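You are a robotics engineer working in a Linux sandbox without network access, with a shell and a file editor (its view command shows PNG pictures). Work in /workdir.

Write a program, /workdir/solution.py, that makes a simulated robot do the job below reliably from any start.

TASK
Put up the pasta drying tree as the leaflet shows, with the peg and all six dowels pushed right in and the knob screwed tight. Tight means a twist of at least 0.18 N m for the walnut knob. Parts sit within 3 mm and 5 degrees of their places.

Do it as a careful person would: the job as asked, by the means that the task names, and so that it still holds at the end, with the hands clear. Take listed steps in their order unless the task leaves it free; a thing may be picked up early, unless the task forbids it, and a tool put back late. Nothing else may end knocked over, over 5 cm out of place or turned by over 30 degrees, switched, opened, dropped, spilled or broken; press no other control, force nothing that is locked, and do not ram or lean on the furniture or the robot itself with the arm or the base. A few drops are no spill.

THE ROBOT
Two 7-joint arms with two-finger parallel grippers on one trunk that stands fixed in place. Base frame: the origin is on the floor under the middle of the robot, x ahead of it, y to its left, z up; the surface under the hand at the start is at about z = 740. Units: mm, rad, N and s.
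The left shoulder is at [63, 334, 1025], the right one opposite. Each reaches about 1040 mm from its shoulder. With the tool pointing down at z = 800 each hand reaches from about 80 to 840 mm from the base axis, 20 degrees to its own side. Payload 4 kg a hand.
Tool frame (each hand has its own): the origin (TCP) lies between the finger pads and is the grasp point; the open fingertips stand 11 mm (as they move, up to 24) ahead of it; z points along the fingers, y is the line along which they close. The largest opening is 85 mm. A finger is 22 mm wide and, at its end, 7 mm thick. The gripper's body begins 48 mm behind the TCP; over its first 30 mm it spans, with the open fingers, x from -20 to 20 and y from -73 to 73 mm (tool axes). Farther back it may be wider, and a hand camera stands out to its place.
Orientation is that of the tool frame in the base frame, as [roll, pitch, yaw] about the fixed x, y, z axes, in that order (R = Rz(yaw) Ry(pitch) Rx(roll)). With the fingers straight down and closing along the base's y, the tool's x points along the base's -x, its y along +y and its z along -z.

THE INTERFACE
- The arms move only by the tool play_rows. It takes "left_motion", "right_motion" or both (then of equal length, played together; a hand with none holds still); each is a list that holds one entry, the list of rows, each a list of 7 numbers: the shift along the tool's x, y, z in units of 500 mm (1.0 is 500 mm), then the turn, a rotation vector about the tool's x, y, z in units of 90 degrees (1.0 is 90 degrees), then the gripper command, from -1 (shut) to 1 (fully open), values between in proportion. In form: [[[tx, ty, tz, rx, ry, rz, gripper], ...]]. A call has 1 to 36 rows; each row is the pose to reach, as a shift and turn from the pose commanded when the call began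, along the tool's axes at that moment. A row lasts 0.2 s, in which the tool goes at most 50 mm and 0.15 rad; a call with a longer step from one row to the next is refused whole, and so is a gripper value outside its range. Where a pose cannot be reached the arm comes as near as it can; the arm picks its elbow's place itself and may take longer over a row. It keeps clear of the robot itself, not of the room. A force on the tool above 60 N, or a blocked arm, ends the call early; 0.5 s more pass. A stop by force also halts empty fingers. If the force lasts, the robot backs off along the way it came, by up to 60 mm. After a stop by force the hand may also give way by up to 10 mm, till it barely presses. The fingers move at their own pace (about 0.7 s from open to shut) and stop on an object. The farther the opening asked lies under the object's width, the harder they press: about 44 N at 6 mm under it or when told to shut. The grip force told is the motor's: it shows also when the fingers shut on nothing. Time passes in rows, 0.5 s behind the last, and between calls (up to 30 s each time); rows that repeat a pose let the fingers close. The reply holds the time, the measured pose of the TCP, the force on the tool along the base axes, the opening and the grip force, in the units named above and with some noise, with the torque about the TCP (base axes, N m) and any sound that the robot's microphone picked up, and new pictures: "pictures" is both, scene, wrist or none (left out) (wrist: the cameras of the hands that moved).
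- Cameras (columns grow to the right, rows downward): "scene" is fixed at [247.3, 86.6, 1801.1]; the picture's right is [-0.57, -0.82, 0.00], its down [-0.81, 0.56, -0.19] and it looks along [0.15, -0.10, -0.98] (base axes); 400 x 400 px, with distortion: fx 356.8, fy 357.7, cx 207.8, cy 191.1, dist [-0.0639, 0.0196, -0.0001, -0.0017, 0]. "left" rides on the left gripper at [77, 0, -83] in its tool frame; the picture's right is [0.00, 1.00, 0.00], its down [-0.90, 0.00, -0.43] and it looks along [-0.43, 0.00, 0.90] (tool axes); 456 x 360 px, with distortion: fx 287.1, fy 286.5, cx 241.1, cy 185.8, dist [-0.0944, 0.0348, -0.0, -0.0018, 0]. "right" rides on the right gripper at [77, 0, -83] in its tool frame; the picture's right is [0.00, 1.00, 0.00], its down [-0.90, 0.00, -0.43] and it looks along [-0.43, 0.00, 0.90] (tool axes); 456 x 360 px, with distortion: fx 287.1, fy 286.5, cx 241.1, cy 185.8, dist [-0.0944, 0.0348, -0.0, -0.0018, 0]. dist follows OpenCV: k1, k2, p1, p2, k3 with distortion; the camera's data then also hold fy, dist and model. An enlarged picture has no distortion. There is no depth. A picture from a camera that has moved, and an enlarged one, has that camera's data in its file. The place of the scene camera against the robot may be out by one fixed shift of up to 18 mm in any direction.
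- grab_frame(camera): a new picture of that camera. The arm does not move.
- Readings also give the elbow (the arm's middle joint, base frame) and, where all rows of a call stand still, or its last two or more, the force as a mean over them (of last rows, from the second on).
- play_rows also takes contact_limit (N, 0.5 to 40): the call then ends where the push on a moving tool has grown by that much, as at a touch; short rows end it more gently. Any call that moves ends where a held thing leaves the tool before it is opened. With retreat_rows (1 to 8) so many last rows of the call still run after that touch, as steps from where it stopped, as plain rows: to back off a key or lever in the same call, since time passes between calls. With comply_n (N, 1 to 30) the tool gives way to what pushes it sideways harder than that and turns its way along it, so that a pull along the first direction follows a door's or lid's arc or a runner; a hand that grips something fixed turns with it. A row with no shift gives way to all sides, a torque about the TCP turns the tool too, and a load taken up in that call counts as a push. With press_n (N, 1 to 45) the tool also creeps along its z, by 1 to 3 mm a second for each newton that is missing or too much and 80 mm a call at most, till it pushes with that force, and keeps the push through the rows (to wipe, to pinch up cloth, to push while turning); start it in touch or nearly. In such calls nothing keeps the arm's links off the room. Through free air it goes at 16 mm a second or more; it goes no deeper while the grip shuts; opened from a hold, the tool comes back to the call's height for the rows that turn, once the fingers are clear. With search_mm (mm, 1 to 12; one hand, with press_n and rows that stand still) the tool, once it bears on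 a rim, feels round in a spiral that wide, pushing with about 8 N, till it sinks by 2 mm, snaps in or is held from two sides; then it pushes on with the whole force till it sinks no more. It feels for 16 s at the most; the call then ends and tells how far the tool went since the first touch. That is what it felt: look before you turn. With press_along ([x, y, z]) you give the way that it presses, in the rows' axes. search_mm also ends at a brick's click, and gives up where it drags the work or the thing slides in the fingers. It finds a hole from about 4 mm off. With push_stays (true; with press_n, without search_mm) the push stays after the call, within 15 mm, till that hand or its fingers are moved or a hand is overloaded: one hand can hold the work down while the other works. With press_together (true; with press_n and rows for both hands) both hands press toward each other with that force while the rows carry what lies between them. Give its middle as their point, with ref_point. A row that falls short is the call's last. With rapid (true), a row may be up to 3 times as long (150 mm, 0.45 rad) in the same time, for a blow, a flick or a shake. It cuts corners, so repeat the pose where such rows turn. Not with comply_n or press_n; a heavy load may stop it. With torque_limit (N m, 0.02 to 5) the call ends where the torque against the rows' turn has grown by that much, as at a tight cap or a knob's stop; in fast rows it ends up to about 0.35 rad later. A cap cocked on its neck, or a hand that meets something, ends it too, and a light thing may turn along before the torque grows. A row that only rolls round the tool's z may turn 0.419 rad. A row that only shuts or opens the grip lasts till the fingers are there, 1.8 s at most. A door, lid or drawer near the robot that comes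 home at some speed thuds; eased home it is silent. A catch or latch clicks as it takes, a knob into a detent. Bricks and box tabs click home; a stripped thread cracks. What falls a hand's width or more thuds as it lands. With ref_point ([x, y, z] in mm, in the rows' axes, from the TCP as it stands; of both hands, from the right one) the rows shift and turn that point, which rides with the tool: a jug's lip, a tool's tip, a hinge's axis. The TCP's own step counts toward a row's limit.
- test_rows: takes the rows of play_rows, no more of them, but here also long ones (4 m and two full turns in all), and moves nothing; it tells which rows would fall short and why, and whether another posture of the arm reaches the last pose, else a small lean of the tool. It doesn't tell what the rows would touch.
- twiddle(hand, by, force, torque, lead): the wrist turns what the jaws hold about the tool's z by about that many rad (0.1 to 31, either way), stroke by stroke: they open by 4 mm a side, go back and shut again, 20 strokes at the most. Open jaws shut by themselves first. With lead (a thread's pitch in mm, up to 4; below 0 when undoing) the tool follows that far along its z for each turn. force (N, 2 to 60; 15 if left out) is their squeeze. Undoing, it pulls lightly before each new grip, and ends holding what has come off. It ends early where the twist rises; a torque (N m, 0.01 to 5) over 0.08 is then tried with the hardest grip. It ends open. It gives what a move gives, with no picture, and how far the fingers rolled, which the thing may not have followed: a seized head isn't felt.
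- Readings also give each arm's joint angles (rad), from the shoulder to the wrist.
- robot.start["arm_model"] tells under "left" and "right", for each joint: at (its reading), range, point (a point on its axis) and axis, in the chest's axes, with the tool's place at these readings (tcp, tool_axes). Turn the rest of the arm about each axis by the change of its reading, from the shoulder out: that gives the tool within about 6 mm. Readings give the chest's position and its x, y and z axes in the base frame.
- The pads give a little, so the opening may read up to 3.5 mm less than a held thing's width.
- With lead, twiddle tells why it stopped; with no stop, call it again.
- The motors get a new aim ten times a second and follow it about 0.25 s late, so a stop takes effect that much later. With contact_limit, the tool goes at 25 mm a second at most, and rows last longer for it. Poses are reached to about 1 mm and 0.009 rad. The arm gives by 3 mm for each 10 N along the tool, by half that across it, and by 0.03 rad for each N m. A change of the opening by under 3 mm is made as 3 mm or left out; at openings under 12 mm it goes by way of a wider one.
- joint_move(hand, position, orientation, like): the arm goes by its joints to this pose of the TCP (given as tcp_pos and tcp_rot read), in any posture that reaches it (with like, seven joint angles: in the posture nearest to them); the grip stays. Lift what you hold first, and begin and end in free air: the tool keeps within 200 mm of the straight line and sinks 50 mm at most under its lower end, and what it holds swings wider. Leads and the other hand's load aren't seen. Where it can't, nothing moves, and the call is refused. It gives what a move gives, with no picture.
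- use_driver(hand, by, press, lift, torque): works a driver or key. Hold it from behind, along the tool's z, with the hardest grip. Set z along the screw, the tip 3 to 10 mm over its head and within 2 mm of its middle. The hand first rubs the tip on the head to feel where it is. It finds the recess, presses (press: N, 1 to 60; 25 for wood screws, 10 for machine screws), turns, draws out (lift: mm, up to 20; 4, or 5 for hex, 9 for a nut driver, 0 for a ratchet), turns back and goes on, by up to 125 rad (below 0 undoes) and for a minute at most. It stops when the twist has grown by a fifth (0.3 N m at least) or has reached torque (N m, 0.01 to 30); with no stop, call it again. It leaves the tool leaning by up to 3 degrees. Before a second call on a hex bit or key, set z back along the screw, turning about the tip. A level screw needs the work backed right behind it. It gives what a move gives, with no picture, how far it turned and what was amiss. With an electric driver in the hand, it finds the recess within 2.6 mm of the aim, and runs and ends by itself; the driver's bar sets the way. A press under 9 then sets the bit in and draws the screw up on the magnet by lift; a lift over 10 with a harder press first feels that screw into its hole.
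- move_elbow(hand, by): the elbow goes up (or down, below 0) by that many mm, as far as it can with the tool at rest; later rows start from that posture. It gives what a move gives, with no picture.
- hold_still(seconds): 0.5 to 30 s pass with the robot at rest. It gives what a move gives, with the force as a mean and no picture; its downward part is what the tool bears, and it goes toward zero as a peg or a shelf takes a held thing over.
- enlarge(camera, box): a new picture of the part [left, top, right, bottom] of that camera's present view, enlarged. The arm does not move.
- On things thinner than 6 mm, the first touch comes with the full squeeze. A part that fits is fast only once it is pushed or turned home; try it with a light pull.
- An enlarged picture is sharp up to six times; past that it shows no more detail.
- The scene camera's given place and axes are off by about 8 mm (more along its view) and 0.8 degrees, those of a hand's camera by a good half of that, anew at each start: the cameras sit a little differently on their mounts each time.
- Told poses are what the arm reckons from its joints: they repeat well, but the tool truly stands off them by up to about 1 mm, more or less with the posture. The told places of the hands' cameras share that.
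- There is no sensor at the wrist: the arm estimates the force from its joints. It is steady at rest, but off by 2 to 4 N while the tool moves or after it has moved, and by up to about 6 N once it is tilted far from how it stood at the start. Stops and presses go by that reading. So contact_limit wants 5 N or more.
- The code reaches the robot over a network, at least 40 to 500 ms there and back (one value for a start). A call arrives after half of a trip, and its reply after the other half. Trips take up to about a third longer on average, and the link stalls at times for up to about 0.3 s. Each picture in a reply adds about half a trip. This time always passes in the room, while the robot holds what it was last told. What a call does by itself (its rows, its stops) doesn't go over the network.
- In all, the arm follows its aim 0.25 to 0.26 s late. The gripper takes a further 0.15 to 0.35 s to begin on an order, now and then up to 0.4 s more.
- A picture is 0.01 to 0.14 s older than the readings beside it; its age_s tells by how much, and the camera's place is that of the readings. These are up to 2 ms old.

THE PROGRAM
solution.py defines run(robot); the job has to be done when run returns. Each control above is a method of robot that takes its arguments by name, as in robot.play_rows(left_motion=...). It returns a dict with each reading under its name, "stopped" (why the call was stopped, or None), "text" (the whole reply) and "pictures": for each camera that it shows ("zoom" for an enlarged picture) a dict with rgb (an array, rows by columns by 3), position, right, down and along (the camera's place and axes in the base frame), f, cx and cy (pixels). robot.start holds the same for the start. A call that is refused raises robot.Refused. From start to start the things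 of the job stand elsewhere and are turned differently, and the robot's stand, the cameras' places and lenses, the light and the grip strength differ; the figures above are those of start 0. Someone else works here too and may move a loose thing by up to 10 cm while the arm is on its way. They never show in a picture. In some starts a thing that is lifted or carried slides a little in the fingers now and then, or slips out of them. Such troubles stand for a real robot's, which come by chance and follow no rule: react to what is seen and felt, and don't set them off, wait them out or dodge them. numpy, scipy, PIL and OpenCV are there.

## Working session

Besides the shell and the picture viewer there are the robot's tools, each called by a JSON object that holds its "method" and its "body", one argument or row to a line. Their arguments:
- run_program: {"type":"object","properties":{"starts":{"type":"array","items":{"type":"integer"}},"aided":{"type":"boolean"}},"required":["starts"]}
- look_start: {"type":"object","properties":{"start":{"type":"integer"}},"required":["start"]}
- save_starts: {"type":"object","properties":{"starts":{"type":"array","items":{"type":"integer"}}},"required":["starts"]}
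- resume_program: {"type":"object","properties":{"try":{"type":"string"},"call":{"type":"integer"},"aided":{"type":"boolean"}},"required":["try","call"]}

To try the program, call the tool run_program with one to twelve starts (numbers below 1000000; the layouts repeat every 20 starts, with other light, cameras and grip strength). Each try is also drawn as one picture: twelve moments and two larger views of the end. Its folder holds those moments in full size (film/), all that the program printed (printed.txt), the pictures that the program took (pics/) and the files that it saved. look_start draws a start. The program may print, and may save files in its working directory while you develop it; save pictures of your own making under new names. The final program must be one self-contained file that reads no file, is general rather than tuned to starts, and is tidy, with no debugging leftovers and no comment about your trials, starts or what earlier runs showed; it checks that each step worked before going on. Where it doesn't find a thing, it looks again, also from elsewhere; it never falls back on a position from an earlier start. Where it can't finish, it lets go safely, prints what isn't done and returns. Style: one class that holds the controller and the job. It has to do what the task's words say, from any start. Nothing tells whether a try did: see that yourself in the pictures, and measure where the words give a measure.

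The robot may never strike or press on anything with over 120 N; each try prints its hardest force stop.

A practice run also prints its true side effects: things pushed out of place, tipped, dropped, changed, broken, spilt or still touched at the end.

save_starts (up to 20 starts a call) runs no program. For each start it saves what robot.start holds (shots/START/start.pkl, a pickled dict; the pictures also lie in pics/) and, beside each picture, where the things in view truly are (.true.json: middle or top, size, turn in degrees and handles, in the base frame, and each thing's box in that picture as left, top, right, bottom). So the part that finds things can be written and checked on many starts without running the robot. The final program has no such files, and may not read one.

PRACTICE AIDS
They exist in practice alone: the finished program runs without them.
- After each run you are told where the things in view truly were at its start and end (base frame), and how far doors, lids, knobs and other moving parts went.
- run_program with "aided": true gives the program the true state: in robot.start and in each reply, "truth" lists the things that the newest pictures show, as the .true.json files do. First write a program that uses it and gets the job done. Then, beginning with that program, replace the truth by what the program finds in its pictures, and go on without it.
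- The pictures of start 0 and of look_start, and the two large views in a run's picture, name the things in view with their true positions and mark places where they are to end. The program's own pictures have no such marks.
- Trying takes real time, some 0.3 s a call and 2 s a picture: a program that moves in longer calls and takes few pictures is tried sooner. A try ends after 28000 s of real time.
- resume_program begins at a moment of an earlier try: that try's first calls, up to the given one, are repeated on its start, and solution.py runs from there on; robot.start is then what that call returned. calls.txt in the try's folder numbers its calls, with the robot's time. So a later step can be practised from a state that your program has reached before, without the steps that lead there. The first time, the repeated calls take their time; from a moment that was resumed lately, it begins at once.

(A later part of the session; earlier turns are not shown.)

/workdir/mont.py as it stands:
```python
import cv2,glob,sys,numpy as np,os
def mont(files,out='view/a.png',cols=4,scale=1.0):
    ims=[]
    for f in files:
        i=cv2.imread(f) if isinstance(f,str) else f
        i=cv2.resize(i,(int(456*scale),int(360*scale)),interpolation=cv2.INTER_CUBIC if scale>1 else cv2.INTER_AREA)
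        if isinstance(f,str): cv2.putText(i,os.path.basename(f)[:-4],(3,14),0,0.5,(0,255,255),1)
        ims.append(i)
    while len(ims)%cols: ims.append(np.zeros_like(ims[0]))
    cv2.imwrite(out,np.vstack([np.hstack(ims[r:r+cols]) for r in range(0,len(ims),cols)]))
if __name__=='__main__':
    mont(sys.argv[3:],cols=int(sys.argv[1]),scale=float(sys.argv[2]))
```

```bash
cd /workdir && sed -n 700,970p src/b_job.py; cat src/debug.py; cat lg.sh; cat build.py
```

```text
        """Presses a dowel, now so deep, into the braced head; tells whether it was felt to come home.
        Loaded arms give sideways, which would jam it, so the hands are steered back onto their lines."""
        way, home = self.hole(joint)[:3, 2], kind(joint.name).depth
        places = origins = np.array([self.tool(hand)[:3, 3] for hand in SIDE])
        start, mended, moving_force = (places[0] - places[1]) @ way - depth, np.zeros((2, 3)), 0
        for _ in range(16):
            mend = np.clip((origins - places) @ (np.eye(3) - np.outer(way, way)), -2, 2)
            places, mended = self.squeeze(force, mend), mended + mend
            last, depth = depth, (places[0] - places[1]) @ way - start
            moving_force = force if depth - last > 0.7 else moving_force
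            felt = depth > home - 1 and force > moving_force + 3
            if felt or depth > home + 6 or force == limit and depth - last < 0.5:
                break
            if depth - last < 2.5 or depth > home - 1:
                force = min(force + 4, limit)
        self.squeeze(1, -mended)
        return felt

    def dowel_depth(self, joint):
        """Measures how deep a dowel sits, from where its outer end and the head are in one picture."""
        view = self.look("left", np.vstack([extent(self.body(name)) for name in (joint.name, "head")]))
        self.refit_tree("head", view, [2.5, 2.5, 0.7, 0.006, 0.006, 0.025], self.middle("head"))
        starts = [self.hole(joint) @ shift(z=depth - 75) for depth in (19, 13, 7)]
        if self.refit(joint.name, view, [0.15, 0.15, 3, 0.02, 0.02, 0.001], self.hole(joint), starts):
            return self.depth(joint)

    def push_by_end(self, joint):
        """Pushes a dowel that sits in its hole further in, with the shut fingers against its end."""
        hole, end = self.hole(joint), moved(self.where[joint.name], [0, 0, -75])
        sag, heading = hole[2, 3] - end[2], bearing(hole[:3, 2])
        touch = grip(frame(end - 11 * hole[:3, 2]), heading, 0, 0, 9).pose
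        back, on = frame(-15 * hole[:3, 2]), frame(5 * hole[:3, 2])
        self.set_fingers("left", 0)
        self.travel("left", back @ touch)
        self.way_out["left"] = back @ touch
        self.glide("left", on @ touch, step=2, contact_limit=6)
        self.squeeze(7, [sag * UP, 0 * UP])
        joint.felt = self.squeeze_in(joint, self.depth(joint), 21, 45)
        self.glide("left", back @ self.tool("left"))
        del self.way_out["left"]

    # ------------------------------------------------------------ the steps

    def set_foot(self):
        """Sets the foot where both hands can work on it, with its cross hole towards the right hand.
        Loose parts that lie in the way are laid aside first."""
        here = self.where["foot"]
        spots = np.vstack([here[:2, 3], TREE_SPOT + np.mgrid[-45:106:15, -90:91:15].reshape(2, -1).T])
        clear = {name: cdist(spots, moved(pose, kind(name).skin)[:, :2]).min(1) - 80
                 for name, pose in self.where.items() if name != "foot"}
        behind = self.backdrop.query(np.c_[spots, np.full(len(spots), TABLE + 229)])[0]
        away = norm(spots - TREE_SPOT, axis=1)
        cost = np.clip(away - 50, 0, None) + 0.2 * norm(spots - here[:2, 3], axis=1) + 3 * np.clip(210 - behind, 0, None)
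        for name, room in clear.items():
            cost += np.clip(90 - 2 * room, 0, 60 if name in STACK else 500) + 30 * (room < 15)
        if "rest" in self.where:
            cost += np.clip(300 - norm(spots - self.middle("rest")[:2], axis=1), 0, None)
        best = (cost - 15 * (np.arange(len(spots)) == 0)).argmin()
        ends = [shift(*spots[best], TABLE) @ turn("z", PEG_HEADING) @ half for half in HALVES]
        for name in STACK:
            if name in clear and clear[name][best] < 15:
                self.relay("right", name, [moved(ends[0], kind("foot").skin * [1.3, 1.3, 1])])
        if not any(gap(here, end)[0] < 20 and gap(here, end)[1] < 15 for end in ends):
            self.carry("right", "foot", ends, kind("foot").grips)

    def fit_post(self):
        self.lay_ready("right", "post")
        self.push_in(self.bring("right", "post", 10), (6, 12, 18))

    def fit_peg(self):
        """Pushes the peg in with the right hand while the left holds the post."""
        self.lay_ready("right", "peg")
        joint = self.bring("right", "peg", 8)
        side = bearing(self.hole(joint)[:3, 2])
        holds = [grip(frame(self.middle("foot") + 79 * UP), side + a, -70, 22, 13).pose for a in (-30, 30)]
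        hold = min(holds, key=lambda p: self.burden("left", [p, p @ shift(z=-60)], 40, self.tree))
        self.set_fingers("left", 46)
        self.travel("left", hold @ shift(z=-60))
        hold = inv(self.where["foot"]) @ hold
        view = self.look("left", extent(self.body("foot")))
        self.refit_tree("foot", view, [2, 2, 0.7, 0.004, 0.004, 0.04], self.middle("foot"))
        self.hold_tree("left", self.where["foot"] @ hold, 22)
        self.push_in(joint, (14, 19, 24, 30, 36))
        self.let_go("left")
        self.park("left")

    def fit_head(self):
        self.lay_ready("right", "head")
        self.push_in(self.bring("right", "head", 20, 38), (6, 12, 18))

    def fit_knob(self):
        """Sets the knob on the stud and screws it down till the twist has risen well past the one asked."""
        if self.pending:
            self.hold_from_above("knob", kind("knob").grips)
        else:
            self.lay_ready("right", "knob")
            joint = self.bring("right", "knob", 10, 20)
            self.line_up(joint)
            self.glide("right", self.inserted(joint, 12), step=2, contact_limit=6)
            if self.depth(joint) < 2:
                raise RuntimeError("the knob does not go on the stud")
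            self.press(joint, 2)
            self.joined(joint)
            self.pending = joint
        for _ in range(5):
            stopped = self.order("twiddle", hand="right", by=12, force=15, torque=KNOB_TWIST, lead=1.0)
            if stopped and "torque asked" in stopped:
                break
        else:
            raise RuntimeError("the knob does not come tight")
        self.let_go("right")
        view = self.look("right", extent(self.body("knob") + self.body("head")))
        self.refit_tree("head", view, [2, 2, 0.7, 0.006, 0.006, 0.06], self.middle("head"))
        if not self.refit("knob", view, [0.5, 0.5, 2, 0.01, 0.01, 0.001], frame(self.middle("knob"))):
            raise RuntimeError("the knob is not to be seen on the head")
        if self.depth(self.pending) < kind("knob").depth - 2.5:
            raise RuntimeError("the knob has stuck before it is down")
        self.pending = None

    def hold_from_above(self, name, holds, heading=180):
        """Has a look at the head, and grips it or the knob with the right hand, from near this heading."""
        hold = min(holds, key=lambda h: abs(wrapped(bearing(-(self.where[name] @ h.pose)[:3, 0]) - heading)))
        self.view_head(shift(z=45) @ self.where[name] @ hold.pose)
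        self.hold_tree("right", self.where[name] @ hold.pose, hold.width)

    def view_head(self, pose):
        if self.asked["right"] < 75:
            self.set_fingers("right", 85)
        self.travel("right", pose)
        view = self.look("right", extent(self.body("head")))
        self.refit_tree("head", view, [3, 3, 0.7, 0.004, 0.004, 0.06], self.middle("head"))

    def turn_tree(self, face):
        """Turns the tree by its head till a hole looks towards the left hand.
        The turn goes a little too far and back, which centres the post in its socket."""
        for _ in range(4):
            if abs(self.askew(face)) < 8:
                return
            self.hold_from_above("head", ABOVE_DOWELS, 180 - np.clip(self.askew(face), -70, 70) / 2)
            before, width = self.tool("right"), self.opening("right")
            roll = -np.radians(np.clip(self.askew(face), -70, 70))
            beyond = roll + 0.045 * np.sign(roll)
            rolls = [*np.linspace(0, beyond, int(abs(roll) / 0.1) + 2)[1:], beyond, beyond, roll, roll]
            self.play("right", np.outer(rolls, [0, 0, 0, 0, 0, 1]))
            if abs(self.opening("right") - width) > 2:
                raise RuntimeError("the head has slipped in the fingers")
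            self.move_tree(self.tool("right") @ inv(before))
            self.let_go("right")
        raise RuntimeError("the tree does not turn")

    def brace(self, face):
        """Sets the right hand's fingertips behind the head, on either side of the opposite hole."""
        def behind(distance):
            far = self.where["head"] @ face @ shift(z=58 + distance)
            return grip(frame(far[:3, 3]), bearing(-far[:3, 2]), 10, 15, 2).pose @ shift(x=11)

        self.view_head(shift(z=50) @ behind(4))
        self.set_fingers("right", 15)
        self.way_out["right"] = shift(z=50) @ behind(8)
        self.glide("right", shift(z=22) @ behind(4))
        self.glide("right", behind(0.7), step=3, contact_limit=6)
        if gap(self.tool("right"), behind(0.7))[0] > 3:
            raise RuntimeError("the right hand does not come down behind the head")

    def next_dowel(self):
        """Of the loose dowels that can be gripped, the one nearest to the tree."""
        loose = [name for name in DOWELS if name not in self.tree]
        known = sorted((n for n in loose if n in self.where), key=lambda n: norm(self.middle(n) - self.middle("foot")))
        easy = (n for n in known for hold in self.grip_options("left", n, self.where[n], kind(n).grips) if hold.cost < 10)
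        return next(easy, (known + loose)[0])

    def start_dowel(self, name):
        """Takes a dowel and pushes it in as hard as the grip allows."""
        joint = self.bring("left", name, 8)
        self.line_up(joint)
        self.glide("left", self.inserted(joint, 20), step=2, contact_limit=6)
        self.squeeze(7, np.zeros((2, 3)))
        depth = self.depth(joint)
        if depth < 4.5:
            raise RuntimeError(f"the {joint.name} does not go into its hole")
        self.joined(joint)
        self.pending, joint.felt = joint, False
        joint.felt = self.squeeze_in(joint, depth, 14, 0.6 * self.reading["left_gripper_force"])
        self.let_go("left")

    def finish_dowel(self):
        """Pushes the last dowel by its end till it is seen to be home."""
        joint, pushes, misses = self.pending, 0, 0
        while True:
            viewpoint = self.hole(joint) @ shift(z=-60) @ kind("dowel").grips[0].pose @ shift(z=-50 - 50 * misses)
            if gap(self.tool("left"), viewpoint)[0] > 25:
                self.travel("left", viewpoint)
            depth = self.dowel_depth(joint)
            if depth is None and misses:
                self.tree.remove(joint.name)
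                self.pending = None
                raise RuntimeError(f"the {joint.name} is not to be seen in the head")
            if depth is None:
                misses += 1
            elif depth > kind("dowel").depth - (1.5 if joint.felt or pushes > 1 else 0.2):
                self.pending = None
                return self.glide("left", frame(40 * UP - 90 * self.hole(joint)[:3, 2]) @ self.tool("left"))
            elif pushes == 3:
                raise RuntimeError(f"the {joint.name} does not go right in")
            else:
                self.push_by_end(joint)
                self.set_fingers("left", 26)
                pushes += 1

    def fit_dowel(self):
        """Pushes a dowel in with the left hand while the right backs the head."""
        face = self.face()
        self.turn_tree(face)
        if self.pending:
            self.brace(face)
        else:
            name = self.next_dowel()
            self.lay_ready("left", name)
            self.brace(face)
            self.start_dowel(name)
        self.finish_dowel()
        self.glide("right", self.way_out.pop("right"))

    def fit_foot(self):
        self.calibrate("right")
        self.set_foot()
        self.park("right")
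        self.calibrate("left")
        self.park("left")
        self.tree.append("foot")

    def remaining(self):
        unfinished = [self.pending.name] if self.pending else []
        return unfinished + [name for name in STACK + DOWELS if name not in self.tree]

    def take_stock(self):
        """Frees the hands and looks for everything anew."""
        self.free_hands()
        if self.tree:
            self.find_tree()
        self.put_back()
        self.survey()

    def work(self):
        """Does one step after another, and takes stock before the first and after each mishap."""
        mishaps, in_a_row = 0, 0
        while self.remaining() and mishaps < 12 and in_a_row < 4:
            try:
                if in_a_row or not self.where:
                    self.take_stock()
                getattr(self, "fit_" + self.remaining()[0].split()[0])()
                in_a_row = 0
            except (RuntimeError, self.robot.Refused) as mishap:
                print(f"Mishap: {mishap}.")
                mishaps, in_a_row = mishaps + 1, in_a_row + 1
        for step in (self.free_hands, self.put_back):
            try:
                step()
            except (RuntimeError, self.robot.Refused) as mishap:
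                print(f"Mishap: {mishap}.")
        print(f"Not done: {', '.join(self.remaining())}." if self.remaining() else "The tree is up.")


def run(robot):
    DryingTree(robot).work()
# ---- development only
import pickle, traceback, time as _time
np.set_printoptions(precision=2, suppress=True, linewidth=200)
_D = Record(calls=0, depth=0, looks=0, views=[])
LIMIT = [750, 4]
_D.mishaps = []
_print = print
def print(*a, **k):
    if a and str(a[0]).startswith('Mishap'): _D.mishaps.append(a[0]); a = (a[0], '#%d' % _D.calls)
    _print(*a, **k, flush=True)
def _short(x):
    if isinstance(x, np.ndarray) and x.shape == (4, 4): return str(x[:3, 3].round(1))
    if isinstance(x, (list, np.ndarray, Record)): return '..'
    return str(x)
def _wrap(name):
    f = getattr(DryingTree, name)
    def g(self, *a, **k):
        print('  ' * _D.depth + '> %s(%s) #%d' % (name, ', '.join(map(_short, a)), _D.calls)); _D.depth += 1
        try: return f(self, *a, **k)
        except RuntimeError as e:
            print('  ' * _D.depth + '!! ' + str(e)); raise
        finally: _D.depth -= 1
    setattr(DryingTree, name, g)
for _n in 'survey calibrate set_foot pick put_down search bring carry line_up push_in hold_tree let_go travel free_hands find_tree relay turn_tree brace start_dowel finish_dowel take_stock squeeze_in push_by_end'.split() + [n for n in dir(DryingTree) if n.startswith('fit_')]:
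    if hasattr(DryingTree, _n): _wrap(_n)
_order = DryingTree.order
def _o(self, control, **a):
    h = a.get('hand') or ('left' if 'left_motion' in a else 'right' if 'right_motion' in a else None)
    if _D.calls > LIMIT[0] or len(_D.mishaps) > LIMIT[1]: raise SystemError('dev limit')
    _D.calls += 1
    try: return _order(self, control, **a)
    except self.robot.Refused as e:
        _D.calls -= 1; print('!! refused', e); raise
    finally:
        r = self.reading
        if h and (control != 'joint_move' or r['stopped'] or abs(self.joints(h) - a['like']).max() > 0.2):
            opt = {k: np.round(np.array(v, float), 2).tolist() for k, v in a.items() if not k.endswith('motion') and k not in ('press_along', 'position', 'orientation', 'hand')}
            if 'like' in a: opt['got'] = self.joints(h).round(2).tolist()
            extra = [x.replace('the force on the tool changed by as much as was asked; the commanded pose now lies on the row\'s line, as far along as the tool got', 'TOUCH') for x in r['text'].split('\n') if x and not x.startswith(('left', 'right', 'chest', 't:'))]
            print('  ' * _D.depth + '#%d %s %s %s F%s T%s op %.1f/%.0f' % (_D.calls, h[0], control[:4], r[h + '_tcp_pos'], r[h + '_wrist_force'], r[h + '_wrist_torque'], r[h + '_opening'], r[h + '_gripper_force']), opt or '', *extra)
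DryingTree.order = _o
_look = DryingTree.look
def _l(self, hand, points=None):
    v = _look(self, hand, points); _D.calls += 1; v.n = _D.calls; v.canvas = cv2.resize(v.smooth[..., ::-1].clip(0, 255).astype(np.uint8), None, fx=2, fy=2, interpolation=cv2.INTER_CUBIC)
    return v
DryingTree.look = _l
def _draw(self, name, v, ok, others=()):
    for u in seen_edges(v, self.body(name), others)[1]:
        cv2.circle(v.canvas, tuple(((u * 2 + .5) * 16).astype(int)), 18, (0, 255, 0) if ok else (0, 0, 255), -1, cv2.LINE_AA, 4)
    cv2.imwrite('o%03d.jpg' % v.n, v.canvas)
_fit = fit
def fit(*a, **k):
    r = _fit(*a, **k); _D.scores.append((r.support, r.score)); return r
_D.scores = []
_refit = DryingTree.refit
def _r(self, name, view, *a, **k):
    _D.scores = []; old = self.where[name]; ok = _refit(self, name, view, *a, **k); new = self.where[name]
    ref = kind(name).lead if name not in self.tree else frame(kind(name).middle)
    d = (new @ ref)[:3, 3] - (old @ ref)[:3, 3]
    print('  ' * _D.depth + 'fit #%d %s %s score %.2f at %s moved %s rot %s' % (view.n, name, ok, max(_D.scores)[1], self.middle(name).round(1), d.round(1), np.degrees(rotvec(new @ inv(old))).round(1)))
    _draw(self, name, view, ok, self.surroundings(name, view)); return ok
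DryingTree.refit = _r
_mf = DryingTree.measure_foot
def _m(self, view, *a):
    _D.scores = []; ok = _mf(self, view, *a); print('  ' * _D.depth + 'foot #%d' % view.n, ok, round(max(_D.scores[1:])[1], 2), self.where['foot'][:3, 3], round(bearing(self.where['foot'][:3, 0]), 1)); _draw(self, 'foot', view, ok); return ok
DryingTree.measure_foot = _m
_np = DryingTree.note_parts
def _p(self, view, names):
    s = _np(self, view, names); print('  ' * _D.depth + 'seen #%d' % view.n, {n: self.middle(n).round().tolist() for n in sorted(s)}); return s
DryingTree.note_parts = _p
_cal = DryingTree.calibrate
def _c(self, hand):
    old = self.mount[hand]; _cal(self, hand); e = inv(old) @ self.mount[hand]
    print('  mount', e[:3, 3], np.degrees(rotvec(e)), 'foot', self.where['foot'][:3, 3], round(bearing(self.where['foot'][:3, 0]), 1))
DryingTree.calibrate = _c
_depth = DryingTree.depth
def _d(self, joint):
    d = _depth(self, joint)
    if (_D.calls, d) != getattr(_D, 'last', None): print('  ' * _D.depth + 'depth %s %.1f' % (joint.name, d))
    _D.last = _D.calls, d; return d
DryingTree.depth = _d
_sq = DryingTree.squeeze
def _s(self, force, shifts):
    r = _sq(self, force, shifts); print('  ' * _D.depth + 'squeeze %.0f span %.1f L %s R %s FL %s FR %s' % (force, norm((self.tool('right') - self.tool('left'))[:2, 3]), r[0], r[1], self.force('left'), self.force('right'))); return r
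DryingTree.squeeze = _s
def _save(self, tag):
    pickle.dump(({k: v for k, v in self.__dict__.items() if k not in ('robot', 'surveys')}, _D.calls), open('state_%03d_%s.pkl' % (_D.calls, tag), 'wb'))
def _stepwrap(name):
    f = getattr(DryingTree, name)
    def g(self, *a, **k):
        _save(self, name); return f(self, *a, **k)
    setattr(DryingTree, name, g)
for _n in dir(DryingTree):
    if _n.startswith(('fit_', 'set_foot')): _stepwrap(_n)
def run(robot):
    import sys, io, contextlib
    if 'STATE' in globals():
        job = DryingTree.__new__(DryingTree); d, _D.calls = pickle.loads(STATE); job.__dict__.update(d); job.robot = robot
        job.backdrop = job.backdrop if isinstance(job.backdrop, cKDTree) else cKDTree(job.backdrop); job.way_out = getattr(job, 'way_out', {}); job.pending = getattr(job, 'pending', None); job.doubts = getattr(job, 'doubts', {})
    else: job = DryingTree(robot)
    with open('log.txt', 'w') as f, contextlib.redirect_stdout(f):
        try: experiment(job) if 'experiment' in globals() else job.work()
        except Exception as e: print('Error', repr(e), [(x.name, x.lineno) for x in traceback.extract_tb(e.__traceback__) if x.name != 'g'][-5:])
        _save(job, 'end')
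    L = open('log.txt').read().split('\n')
    print('calls', _D.calls, 't', job.reading['t'], 'tree', job.tree); print('\n'.join(list(dict.fromkeys(x.strip() for x in L if 'Mishap' in x or 'Error' in x or 'Not done' in x))[:8]))
#!/bin/bash
# lg.sh run [from-pattern] : compact log
grep -v "^ *#[0-9]* [lr] play" runs/$1*/log.txt | grep -v "> travel\|> let_go" | sed 's/^ *//' | cut -c1-150
import sys,glob,base64
parts=['src/a_geom.py','src/b_job.py']
if 'final' not in sys.argv: parts.append('src/debug.py')
parts+= [a for a in sys.argv[1:] if a.endswith('.py')]
src='\n\n'.join(open(p).read() for p in parts)
for a in sys.argv[1:]:
    if a.endswith('.pkl'): src+='\nimport base64\nSTATE=base64.b64decode(%r)\n'%base64.b64encode(open(a,'rb').read())
open('solution.py','w').write(src)
exec(compile(src,'solution.py','exec'),{'__name__':'x'})
print('built',parts)
```

```bash
cd /workdir && ls runs | tail -12; ls runs/022_start16 | head -30; sed -n '/> fit_peg/,/Mishap/p' runs/022_start16/log.txt | head -70 | cut -c1-220
```

```text
016_start7
017_start7
018_start7
019_start7
020_start7
021_start7
022_start0
022_start12
022_start14
022_start16
022_start2
022_start6
calls.txt
film
film.png
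log.txt
o026.jpg
o029.jpg
o032.jpg
o035.jpg
o039.jpg
o042.jpg
o045.jpg
o048.jpg
o053.jpg
o057.jpg
o064.jpg
o067.jpg
o070.jpg
o075.jpg
o082.jpg
o086.jpg
o095.jpg
o101.jpg
o106.jpg
o109.jpg
o112.jpg
o115.jpg
o118.jpg
o159.jpg
o163.jpg
o171.jpg
> fit_peg() #78
  > bring(right, peg, 8) #78
    > pick(right, peg, .., ..) #78
      #79 r play [380.0, 34.0, 897.6] F[-2.7, -0.8, -2.2] T[0.32, -0.12, -0.07] op 36.1/0 
      > travel(right, [ 339.2 -284.3  828.7]) #79
      fit #82 peg True score 0.80 at [ 309.  -288.1  747.9] moved [ 2.2 -7.1 -0.2] rot [-0.  -0.2  0.4]
      #83 r play [341.0, -291.1, 814.0] F[-1.1, 0.0, -2.1] T[0.27, 0.1, 0.08] op 36.1/0 
      #84 r play [341.9, -291.2, 768.8] F[-0.5, -0.7, -1.7] T[0.28, 0.1, 0.06] op 36.1/0 {'contact_limit': 8.0}
      fit #86 peg True score 0.75 at [ 308.9 -287.9  748.2] moved [-0.1  0.1  0.2] rot [-0.  -0.1 -0. ]
      #87 r play [341.3, -290.9, 768.9] F[-0.2, -1.4, -2.0] T[0.31, 0.19, 0.01] op 36.1/0 
      #88 r play [341.4, -290.9, 769.0] F[-0.7, -1.1, -0.9] T[0.29, 0.02, 0.05] op 16.1/29 
      #89 r play [341.3, -290.9, 798.1] F[-0.3, 0.0, -1.6] T[0.27, -0.02, 0.08] op 16.1/29 
    > travel(right, [364.7 -53.6 808. ]) #89
  #91 l play [289.7, 419.8, 1129.8] F[1.5, 3.4, -0.7] T[-0.3, 0.38, 0.11] op 46.5/0 
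  > travel(left, [353.1 110.2 869.7]) #91
  fit #95 foot True score 0.87 at [335.8  46.4 765.8] moved [-1.   1.7 -0.3] rot [-0.1 -0.1  0. ]
  > hold_tree(left, [338.4  57.3 848.9], 22) #95
    #96 l play [345.4, 89.4, 861.2] F[2.3, -2.3, -0.1] T[0.37, 0.07, -0.19] op 46.5/0 
    #97 l play [339.4, 57.4, 848.6] F[2.4, -1.6, -3.0] T[-0.06, 0.12, -0.23] op 46.5/0 {'contact_limit': 8.0}
    #98 l play [339.0, 57.4, 848.8] F[1.0, -1.5, -1.9] T[0.05, 0.12, -0.21] op 22.1/29 
  > push_in(.., (14, 19, 24, 30, 36)) #98
    > line_up(..) #98
      #99 r play [360.2, -36.6, 807.9] F[-0.5, -3.0, -1.7] T[0.65, 0.08, 0.05] op 16.1/29 
      fit #101 peg True score 0.62 at [351.   -5.  786.4] moved [-0.4  0.4 -0.3] rot [ 0.   0.1 -0.2]
      fit #101 foot True score 0.74 at [336.2  46.6 765.4] moved [ 0.4  0.2 -0.4] rot [-0.   0.1  0.4]
      #102 r play [360.9, -38.3, 807.8] F[-0.9, -1.6, -0.3] T[0.34, -0.07, 0.1] op 16.1/29 
    #103 r play [357.8, -23.9, 808.0] F[0.1, -0.6, -0.7] T[0.43, -0.08, -0.06] op 16.1/28 {'contact_limit': 18.0} stopped in row 9 (right hand): TOUCH
    #104 r play [357.3, -22.4, 807.8] F[1.1, -13.9, 1.0] T[0.34, -0.12, -0.05] op 16.1/29 {'press_n': 14.0}
    fit #106 peg True score 0.60 at [347.9   8.9 786.5] moved [-0.  -0.3  0.5] rot [0.3 0.1 0.1]
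    fit #106 foot True score 0.70 at [336.5  49.1 765.7] moved [0.3 2.5 0.3] rot [-0.1 -0.   0. ]
    depth peg 4.7
    #107 r play [357.1, -21.0, 807.8] F[2.0, -18.4, 1.7] T[0.34, -0.11, -0.11] op 16.1/28 {'press_n': 19.0}
    fit #109 peg True score 0.60 at [347.8  10.3 786.6] moved [-0.1  0.   0.1] rot [0.2 0.1 0.1]
    fit #109 foot True score 0.69 at [336.4  50.5 765.9] moved [-0.1  1.4  0.2] rot [0.1 0.1 0.1]
    depth peg 4.7
    #110 r play [357.0, -19.3, 807.8] F[2.7, -22.8, 2.7] T[0.25, -0.21, -0.13] op 16.1/29 {'press_n': 24.0}
    fit #112 peg True score 0.61 at [347.7  11.9 786.5] moved [-0.1 -0.1  0.1] rot [ 0.  -0.   0.1]
    fit #112 foot True score 0.70 at [336.   52.3 765.8] moved [-0.3  1.8 -0.1] rot [-0.  -0.   0.5]
    depth peg 4.3
    #113 r play [356.7, -16.8, 807.4] F[3.8, -28.4, 1.5] T[0.15, -0.23, -0.09] op 16.1/29 {'press_n': 30.0}
    fit #115 peg True score 0.63 at [347.6  14.5 786.1] moved [-0.2  0.2  0.9] rot [1.1 0.4 0.1]
    fit #115 foot True score 0.69 at [336.1  54.2 765.9] moved [0.  1.9 0.1] rot [ 0.  -0.  -0.6]
    depth peg 5.1
    #116 r play [355.1, -9.6, 806.8] F[7.1, -28.6, 1.4] T[-0.11, 0.06, 0.11] op 16.1/28 {'press_n': 36.0}
    fit #118 peg True score 0.67 at [347.6  15.2 785.8] moved [ 1.5 -6.5  0.9] rot [0.7 0.3 0.3]
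    fit #118 foot True score 0.78 at [335.9  55.1 765.9] moved [-0.2  0.9  0. ] rot [ 0.  -0.1  0.3]
    depth peg 4.8
    #119 r play [355.2, -14.6, 806.7] F[2.1, -1.5, -0.1] T[0.02, 0.0, -0.1] op 16.1/29 {'press_n': 1.0}
    !! the peg does not go right in
  !! the peg does not go right in
Mishap: the peg does not go right in. #119
> fit_peg() #155
  > bring(right, peg, 8) #155
    > pick(right, peg, .., ..) #155
      #156 r play [290.1, -439.8, 1130.1] F[-0.4, 0.5, 0.0] T[0.14, -0.12, 0.14] op 36.1/0 
      > travel(right, [ 345.3 -288.3  828.7]) #156
      fit #159 peg True score 0.74 at [ 310.5 -287.7  748.1] moved [-2.4 -2.6 -0. ] rot [-0.  -0.2 -0. ]
      #160 r play [342.4, -290.4, 814.0] F[-0.6, 1.2, -1.2] T[0.01, -0.03, 0.16] op 36.1/0 
      #161 r play [342.6, -291.6, 768.8] F[-0.1, -0.1, -0.2] T[0.26, -0.15, 0.08] op 36.1/0 {'contact_limit': 8.0}
      fit #163 peg True score 0.75 at [ 310.1 -287.9  748. ] moved [-0.4 -0.2 -0.2] rot [-0.1 -0.1  0. ]
      #164 r play [342.7, -291.5, 769.0] F[-0.2, -0.1, -0.1] T[0.25, -0.17, 0.08] op 16.1/29 
      #165 r play [342.8, -291.2, 798.7] F[-0.2, -0.2, -2.9] T[0.1, 0.08, 0.1] op 16.1/29 
    > travel(right, [366.  -49.8 807.9]) #165
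  #167 l play [289.7, 419.8, 1130.4] F[1.6, 1.5, 1.1] T[-0.25, 0.18, 0.09] op 46.0/0 
  > travel(left, [354.1 114.3 869.6]) #167
  fit #171 foot True score 0.86 at [335.4  49.8 766.1] moved [-2.5  1.   0.1] rot [-0.1 -0.2  0.3]
  > hold_tree(left, [337.8  60.7 849.1], 22) #171
    #172 l play [345.0, 91.7, 860.8] F[1.0, -1.5, -0.6] T[0.41, 0.0, 0.04] op 46.0/0 
    #173 l play [338.5, 61.3, 848.9] F[2.7, -2.1, -0.9] T[0.07, -0.08, -0.31] op 46.0/0 {'contact_limit': 8.0}
    #174 l play [338.4, 61.3, 849.0] F[1.9, -1.3, -0.4] T[0.04, -0.09, -0.25] op 22.1/29 
```

```bash
cd /workdir && for s in 0 2 12 14; do echo "=== $s"; awk '/> fit_peg/{p=1} /> fit_head/{p=0} p' runs/022_start$s/log.txt | sed -n '/> push_in/,$p' | cut -c1-200 | grep -v "> travel" | head -40; done
```

```text
=== 0
  > push_in(.., (14, 19, 24, 30, 36)) #118
    > line_up(..) #118
      #119 r play [558.8, -99.9, 808.0] F[1.0, 0.9, -0.1] T[-0.35, 0.1, 0.13] op 15.9/44 
      fit #121 peg True score 0.62 at [544.8 -70.1 786.8] moved [0.  0.2 0.1] rot [ 0.2  0.1 -0.1]
      fit #121 foot True score 0.70 at [520.9 -20.6 765.4] moved [-0.9  0.4 -0.5] rot [-0.  -0.1 -0.3]
      #122 r play [558.1, -99.3, 807.9] F[0.8, 1.1, -0.1] T[-0.41, 0.03, 0.12] op 15.9/44 
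    #123 r play [538.2, -57.4, 808.8] F[3.1, -3.6, 0.6] T[-0.25, -0.17, 0.1] op 15.9/44 {'contact_limit': 18.0}
    #124 r play [537.7, -55.8, 808.8] F[5.2, -11.5, 2.8] T[-0.26, -0.17, 0.19] op 15.9/44 {'press_n': 14.0}
    fit #126 peg True score 0.50 at [524.1 -26.2 786.8] moved [ 0.1  0.  -0.2] rot [-0.1 -0.1 -0. ]
    fit #126 foot True score 0.78 at [521.1 -19.7 766. ] moved [0.2 0.8 0.7] rot [0.  0.  0.6]
    depth peg 39.3
    #127 r play [537.5, -56.0, 808.3] F[2.7, 1.9, 0.3] T[-0.24, -0.2, 0.02] op 15.9/44 {'press_n': 1.0}
    > let_go(right) #127
      #128 r play [537.5, -56.5, 807.9] F[1.0, 0.8, 0.6] T[-0.42, -0.17, 0.13] op 31.6/0 
      #129 r play [546.1, -76.0, 847.7] F[3.1, 1.2, -1.6] T[-0.23, 0.36, 0.17] op 31.6/0 
  > let_go(left) #129
    #130 l play [522.5, -9.7, 849.1] F[0.5, -0.2, -2.7] T[-0.04, 0.26, -0.39] op 38.1/0 
    #131 l play [526.4, 34.6, 864.2] F[1.1, -0.3, -3.2] T[0.03, -0.05, -0.7] op 38.1/0 
=== 2
  > push_in(.., (14, 19, 24, 30, 36)) #88
    > line_up(..) #88
      #89 r play [400.3, -138.0, 809.3] F[-3.2, -2.6, -0.1] T[0.21, -0.39, -0.18] op 15.9/38 
      fit #91 peg True score 0.71 at [ 392.5 -106.5  788. ] moved [-0.2  0.1 -0.2] rot [-0.2 -0.  -0.2]
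      fit #91 foot True score 0.72 at [379.6 -53.7 766.1] moved [-0.   0.2 -0.3] rot [ 0.1 -0.  -0.1]
      #92 r play [400.4, -138.2, 808.2] F[-1.6, -3.9, -0.1] T[0.32, -0.12, -0.01] op 15.9/38 
    #93 r play [388.8, -90.9, 808.0] F[-0.8, -7.0, -1.7] T[0.55, -0.27, -0.04] op 15.9/38 {'contact_limit': 18.0}
    #94 r play [388.6, -89.5, 808.4] F[-1.4, -13.8, 1.0] T[0.49, -0.3, -0.04] op 15.9/38 {'press_n': 14.0}
    fit #96 peg True score 0.56 at [380.7 -58.  787. ] moved [-0.1  0.1 -0. ] rot [ 0.  -0.1  0. ]
    fit #96 foot True score 0.77 at [379.1 -51.5 766.3] moved [-0.5  2.2  0.2] rot [0. 0. 0.]
    depth peg 39.7
    #97 r play [389.4, -93.9, 808.2] F[-1.5, -1.8, 2.2] T[0.08, -0.37, -0.19] op 15.9/38 {'press_n': 1.0}
    > let_go(right) #97
      #98 r play [389.4, -93.8, 808.2] F[-2.5, -2.4, 1.7] T[0.16, -0.36, -0.17] op 31.9/0 
      #99 r play [394.4, -115.4, 847.3] F[-1.9, -3.2, 0.5] T[0.35, -0.18, -0.12] op 31.9/0 
  > let_go(left) #99
    #100 l play [382.4, -42.5, 849.2] F[1.2, -1.3, 1.5] T[0.42, 0.0, -0.19] op 38.0/0 
    #101 l play [394.6, -1.4, 864.7] F[0.7, -3.5, 1.0] T[0.55, -0.31, -0.44] op 38.0/0 
    #103 l join [289.8, 419.6, 1250.5] F[1.4, -1.7, 2.1] T[0.29, 0.0, -0.14] op 38.0/0 {'like': [-2.54, 0.16, -2.42, 1.3, 0.12, 1.96, 1.21], 'got': [-2.38, 0.16, -2.2, 1.28, 0.14, 1.96, 1.27]}
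=== 12
  > push_in(.., (14, 19, 24, 30, 36)) #150
    > line_up(..) #150
      #151 r play [473.5, -136.2, 808.4] F[0.6, -0.1, -0.1] T[0.03, 0.07, -0.05] op 15.9/29 
      fit #153 peg True score 0.58 at [ 459.5 -107.   787.5] moved [-0.   0.4  0.1] rot [0.2 0.1 0.1]
      fit #153 foot True score 0.74 at [436.3 -57.1 766.7] moved [-0.5  1.   0.7] rot [0.2 0.1 0.1]
      #154 r play [473.2, -136.3, 808.3] F[-0.9, 0.5, 0.2] T[0.0, -0.04, -0.14] op 15.9/29 
    #155 r play [452.4, -91.9, 808.5] F[-0.4, -4.0, 0.9] T[-0.16, -0.2, -0.02] op 15.9/29 {'contact_limit': 18.0}
    #156 r play [451.9, -89.7, 809.0] F[3.5, -11.3, 2.5] T[-0.43, -0.14, 0.13] op 15.9/28 {'press_n': 14.0}
    fit #158 peg True score 0.53 at [438.6 -60.7 787.4] moved [ 0.   0.  -0.5] rot [-0.4 -0.2 -0. ]
    fit #158 foot True score 0.73 at [435.7 -54.6 766.6] moved [-0.6  2.5 -0.1] rot [-0.   0.   0.2]
    depth peg 39.7
    #159 r play [451.9, -89.8, 808.9] F[1.9, -0.3, 1.2] T[-0.56, -0.07, 0.04] op 15.9/29 {'press_n': 1.0}
    > let_go(right) #159
      #160 r play [450.9, -89.0, 808.0] F[0.1, 1.1, 1.5] T[-0.31, 0.04, 0.23] op 32.1/0 
      #161 r play [461.0, -108.8, 849.4] F[-1.0, -0.1, -1.6] T[0.06, -0.13, -0.35] op 32.1/0 
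  > let_go(left) #161
    #162 l play [437.9, -45.2, 848.5] F[0.6, 1.3, 2.7] T[0.29, 0.08, 0.04] op 38.1/0 
    #163 l play [441.7, -4.6, 863.5] F[1.3, 0.7, 2.2] T[0.27, 0.17, -0.22] op 38.1/0 
=== 14
  > push_in(.., (14, 19, 24, 30, 36)) #98
    > line_up(..) #98
      #99 r play [540.7, -43.1, 807.4] F[0.7, 1.3, 0.7] T[-0.25, 0.03, 0.17] op 16.0/30 
      fit #101 peg True score 0.67 at [524.8 -14.5 787.1] moved [-0.1  0.2 -0.2] rot [-0.  -0.3  0. ]
      fit #101 foot True score 0.78 at [498.6  33.5 766. ] moved [-0.3 -0.3  0.1] rot [ 0.1 -0.1  0.1]
      #102 r play [541.0, -42.1, 807.6] F[0.8, 0.1, 0.7] T[-0.13, 0.12, 0.05] op 16.0/30 
    #103 r play [518.1, -0.4, 808.2] F[2.4, -2.6, 0.9] T[-0.06, 0.08, 0.04] op 16.0/30 {'contact_limit': 18.0}
    #104 r play [517.7, 0.8, 808.3] F[4.7, -11.1, 1.7] T[-0.05, 0.05, 0.11] op 16.0/30 {'press_n': 14.0}
    fit #106 peg True score 0.54 at [501.7  29.4 787.4] moved [ 0.1  0.  -0.3] rot [-0.2 -0.1 -0.1]
    fit #106 foot True score 0.83 at [498.1  35.1 766.3] moved [-0.5  1.6  0.2] rot [ 0.1  0.  -1. ]
    depth peg 39.7
    #107 r play [517.6, -0.0, 808.1] F[1.2, -0.5, 0.4] T[0.03, 0.19, 0.05] op 16.0/30 {'press_n': 1.0}
    > let_go(right) #107
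      #108 r play [517.5, -0.0, 808.2] F[1.2, -0.6, 0.5] T[0.05, 0.19, 0.05] op 31.9/0 
      #109 r play [528.5, -19.6, 846.5] F[-0.2, 1.0, -0.3] T[-0.2, -0.12, -0.07] op 31.9/0 
  > let_go(left) #109
    #110 l play [499.9, 45.7, 849.2] F[-1.4, 0.4, 0.8] T[0.03, -0.33, 0.38] op 38.0/0 
    #111 l play [498.7, 89.1, 864.6] F[-1.3, -1.5, 0.5] T[0.25, -0.35, 0.39] op 38.0/0 
```

```bash
cd /workdir && awk '/> fit_post/{p=1} /> fit_peg/{p=0} p' runs/022_start16/log.txt | cut -c1-200; cat runs/022_start16/printed.txt | head; ls runs/022_start16/film runs/022_start16/pics | head -40; python3 mont.py 3 0.6 runs/022_start16/o0{53,57,64,67,70,75}.jpg
```

```text
> fit_post() #49
  > bring(right, post, 10) #49
    > pick(right, post, .., ..) #49
      #50 r play [290.0, -440.3, 1130.1] F[-0.2, -0.1, 0.4] T[0.15, -0.15, -0.08] op 45.3/0 
      > travel(right, [ 556.2 -291.7  826.7]) #50
      fit #53 post True score 0.80 at [ 563.  -293.7  751.4] moved [5.  0.9 0.4] rot [  38.5 -113.6    0.2]
      #54 r play [562.4, -290.1, 811.7] F[-0.9, -2.3, 0.8] T[0.31, 0.01, -0.14] op 45.3/0 
      #55 r play [562.0, -290.7, 767.7] F[-2.2, -1.5, 1.2] T[0.19, -0.05, -0.24] op 45.3/0 {'contact_limit': 8.0}
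      fit #57 post True score 0.78 at [ 563.1 -293.6  751.7] moved [0.1 0.1 0.4] rot [ 0.   0.1 -0. ]
      #58 r play [562.0, -290.6, 767.9] F[-1.9, -1.7, 1.0] T[0.27, -0.01, -0.25] op 25.3/29 
      #59 r play [561.6, -290.5, 797.3] F[0.1, -3.3, -1.7] T[0.77, 0.26, -0.13] op 25.3/29 
    > travel(right, [352.4  41.9 941.8]) #59
  > push_in(.., (6, 12, 18)) #61
    > line_up(..) #61
      #62 r play [351.4, 42.1, 928.2] F[-2.3, -0.2, -2.5] T[0.3, -0.15, 0.11] op 25.3/28 
      fit #64 post True score 0.61 at [336.6  45.7 935. ] moved [-0.2  0.1  3.6] rot [ 0.2  0.5 -0. ]
      fit #64 foot True score 0.90 at [336.4  44.6 766.2] moved [-0.3 -1.2  0.2] rot [-0.   0.   0.1]
      #65 r play [352.1, 41.0, 922.7] F[-1.8, 0.7, -1.9] T[0.28, 0.12, 0.16] op 25.3/29 
      fit #67 post True score 0.67 at [337.9  44.3 935.1] moved [-0.7  0.2  5.6] rot [0.2 0.8 0.1]
      fit #67 foot True score 0.91 at [336.9  44.8 766.1] moved [ 0.5  0.1 -0.1] rot [ 0.  -0.1 -0. ]
      #68 r play [351.2, 41.5, 918.0] F[-2.8, -0.3, -2.3] T[0.33, -0.06, 0.02] op 25.3/28 
      fit #70 post True score 0.70 at [337.4  44.8 932.3] moved [-0. -0.  2.] rot [0.  0.2 0. ]
      fit #70 foot True score 0.91 at [336.8  44.5 765.9] moved [-0.1 -0.3 -0.2] rot [-0.   0.   0.1]
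      #71 r play [350.8, 40.5, 915.8] F[-1.9, -0.4, -1.8] T[0.37, -0.11, -0.07] op 25.3/30 
    #72 r play [351.6, 41.2, 865.8] F[2.3, -0.7, 2.7] T[0.22, 0.46, 0.12] op 25.3/29 {'contact_limit': 10.0}
    #73 r play [351.7, 41.3, 865.8] F[2.0, -1.6, 7.0] T[0.17, 0.47, 0.14] op 25.3/29 {'press_n': 6.0}
    fit #75 post True score 0.70 at [336.8  44.8 879.8] moved [ 0.1 -0.1 -0. ] rot [-0.1 -0.6 -0. ]
    fit #75 foot True score 0.91 at [336.8  44.7 766.2] moved [-0.   0.2  0.3] rot [ 0.  -0.1 -0.1]
    depth post 40.3
    #76 r play [351.6, 41.2, 865.9] F[2.7, -0.7, 0.2] T[0.24, 0.4, 0.1] op 25.3/29 {'press_n': 1.0}
    > let_go(right) #76
      #77 r play [351.6, 41.3, 865.9] F[0.2, 0.1, -2.1] T[0.25, 0.32, 0.17] op 41.2/0 
      #78 r play [380.2, 34.0, 897.8] F[-2.7, -0.8, -2.3] T[0.32, -0.1, -0.07] op 41.2/0 
calls 368 t 1007.0 tree ['foot', 'post']
Mishap: the peg does not go right in. #119
Mishap: the peg does not go right in. #195
Mishap: the peg does not go right in. #275
Mishap: the peg does not go right in. #355
Not done: peg, head, knob, dowel 1, dowel 2, dowel 3, dowel 4, dowel 5, dowel 6. #368
runs/022_start16/film:
00_0s.png
01_32s.png
02_85s.png
03_124s.png
04_180s.png
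05_224s.png
06_311s.png
07_411s.png
08_575s.png
09_713s.png
10_928s.png
11_1007s.png

runs/022_start16/pics:
000_left.json
000_left.png
000_right.json
000_right.png
000_scene.json
000_scene.png
011_zoom.json
011_zoom.png
015_zoom.json
015_zoom.png
022_zoom.json
022_zoom.png
026_zoom.json
026_zoom.png
030_zoom.json
030_zoom.png
036_zoom.json
036_zoom.png
040_zoom.json
040_zoom.png
044_zoom.json
044_zoom.png
048_zoom.json
048_zoom.png
054_zoom.json
```

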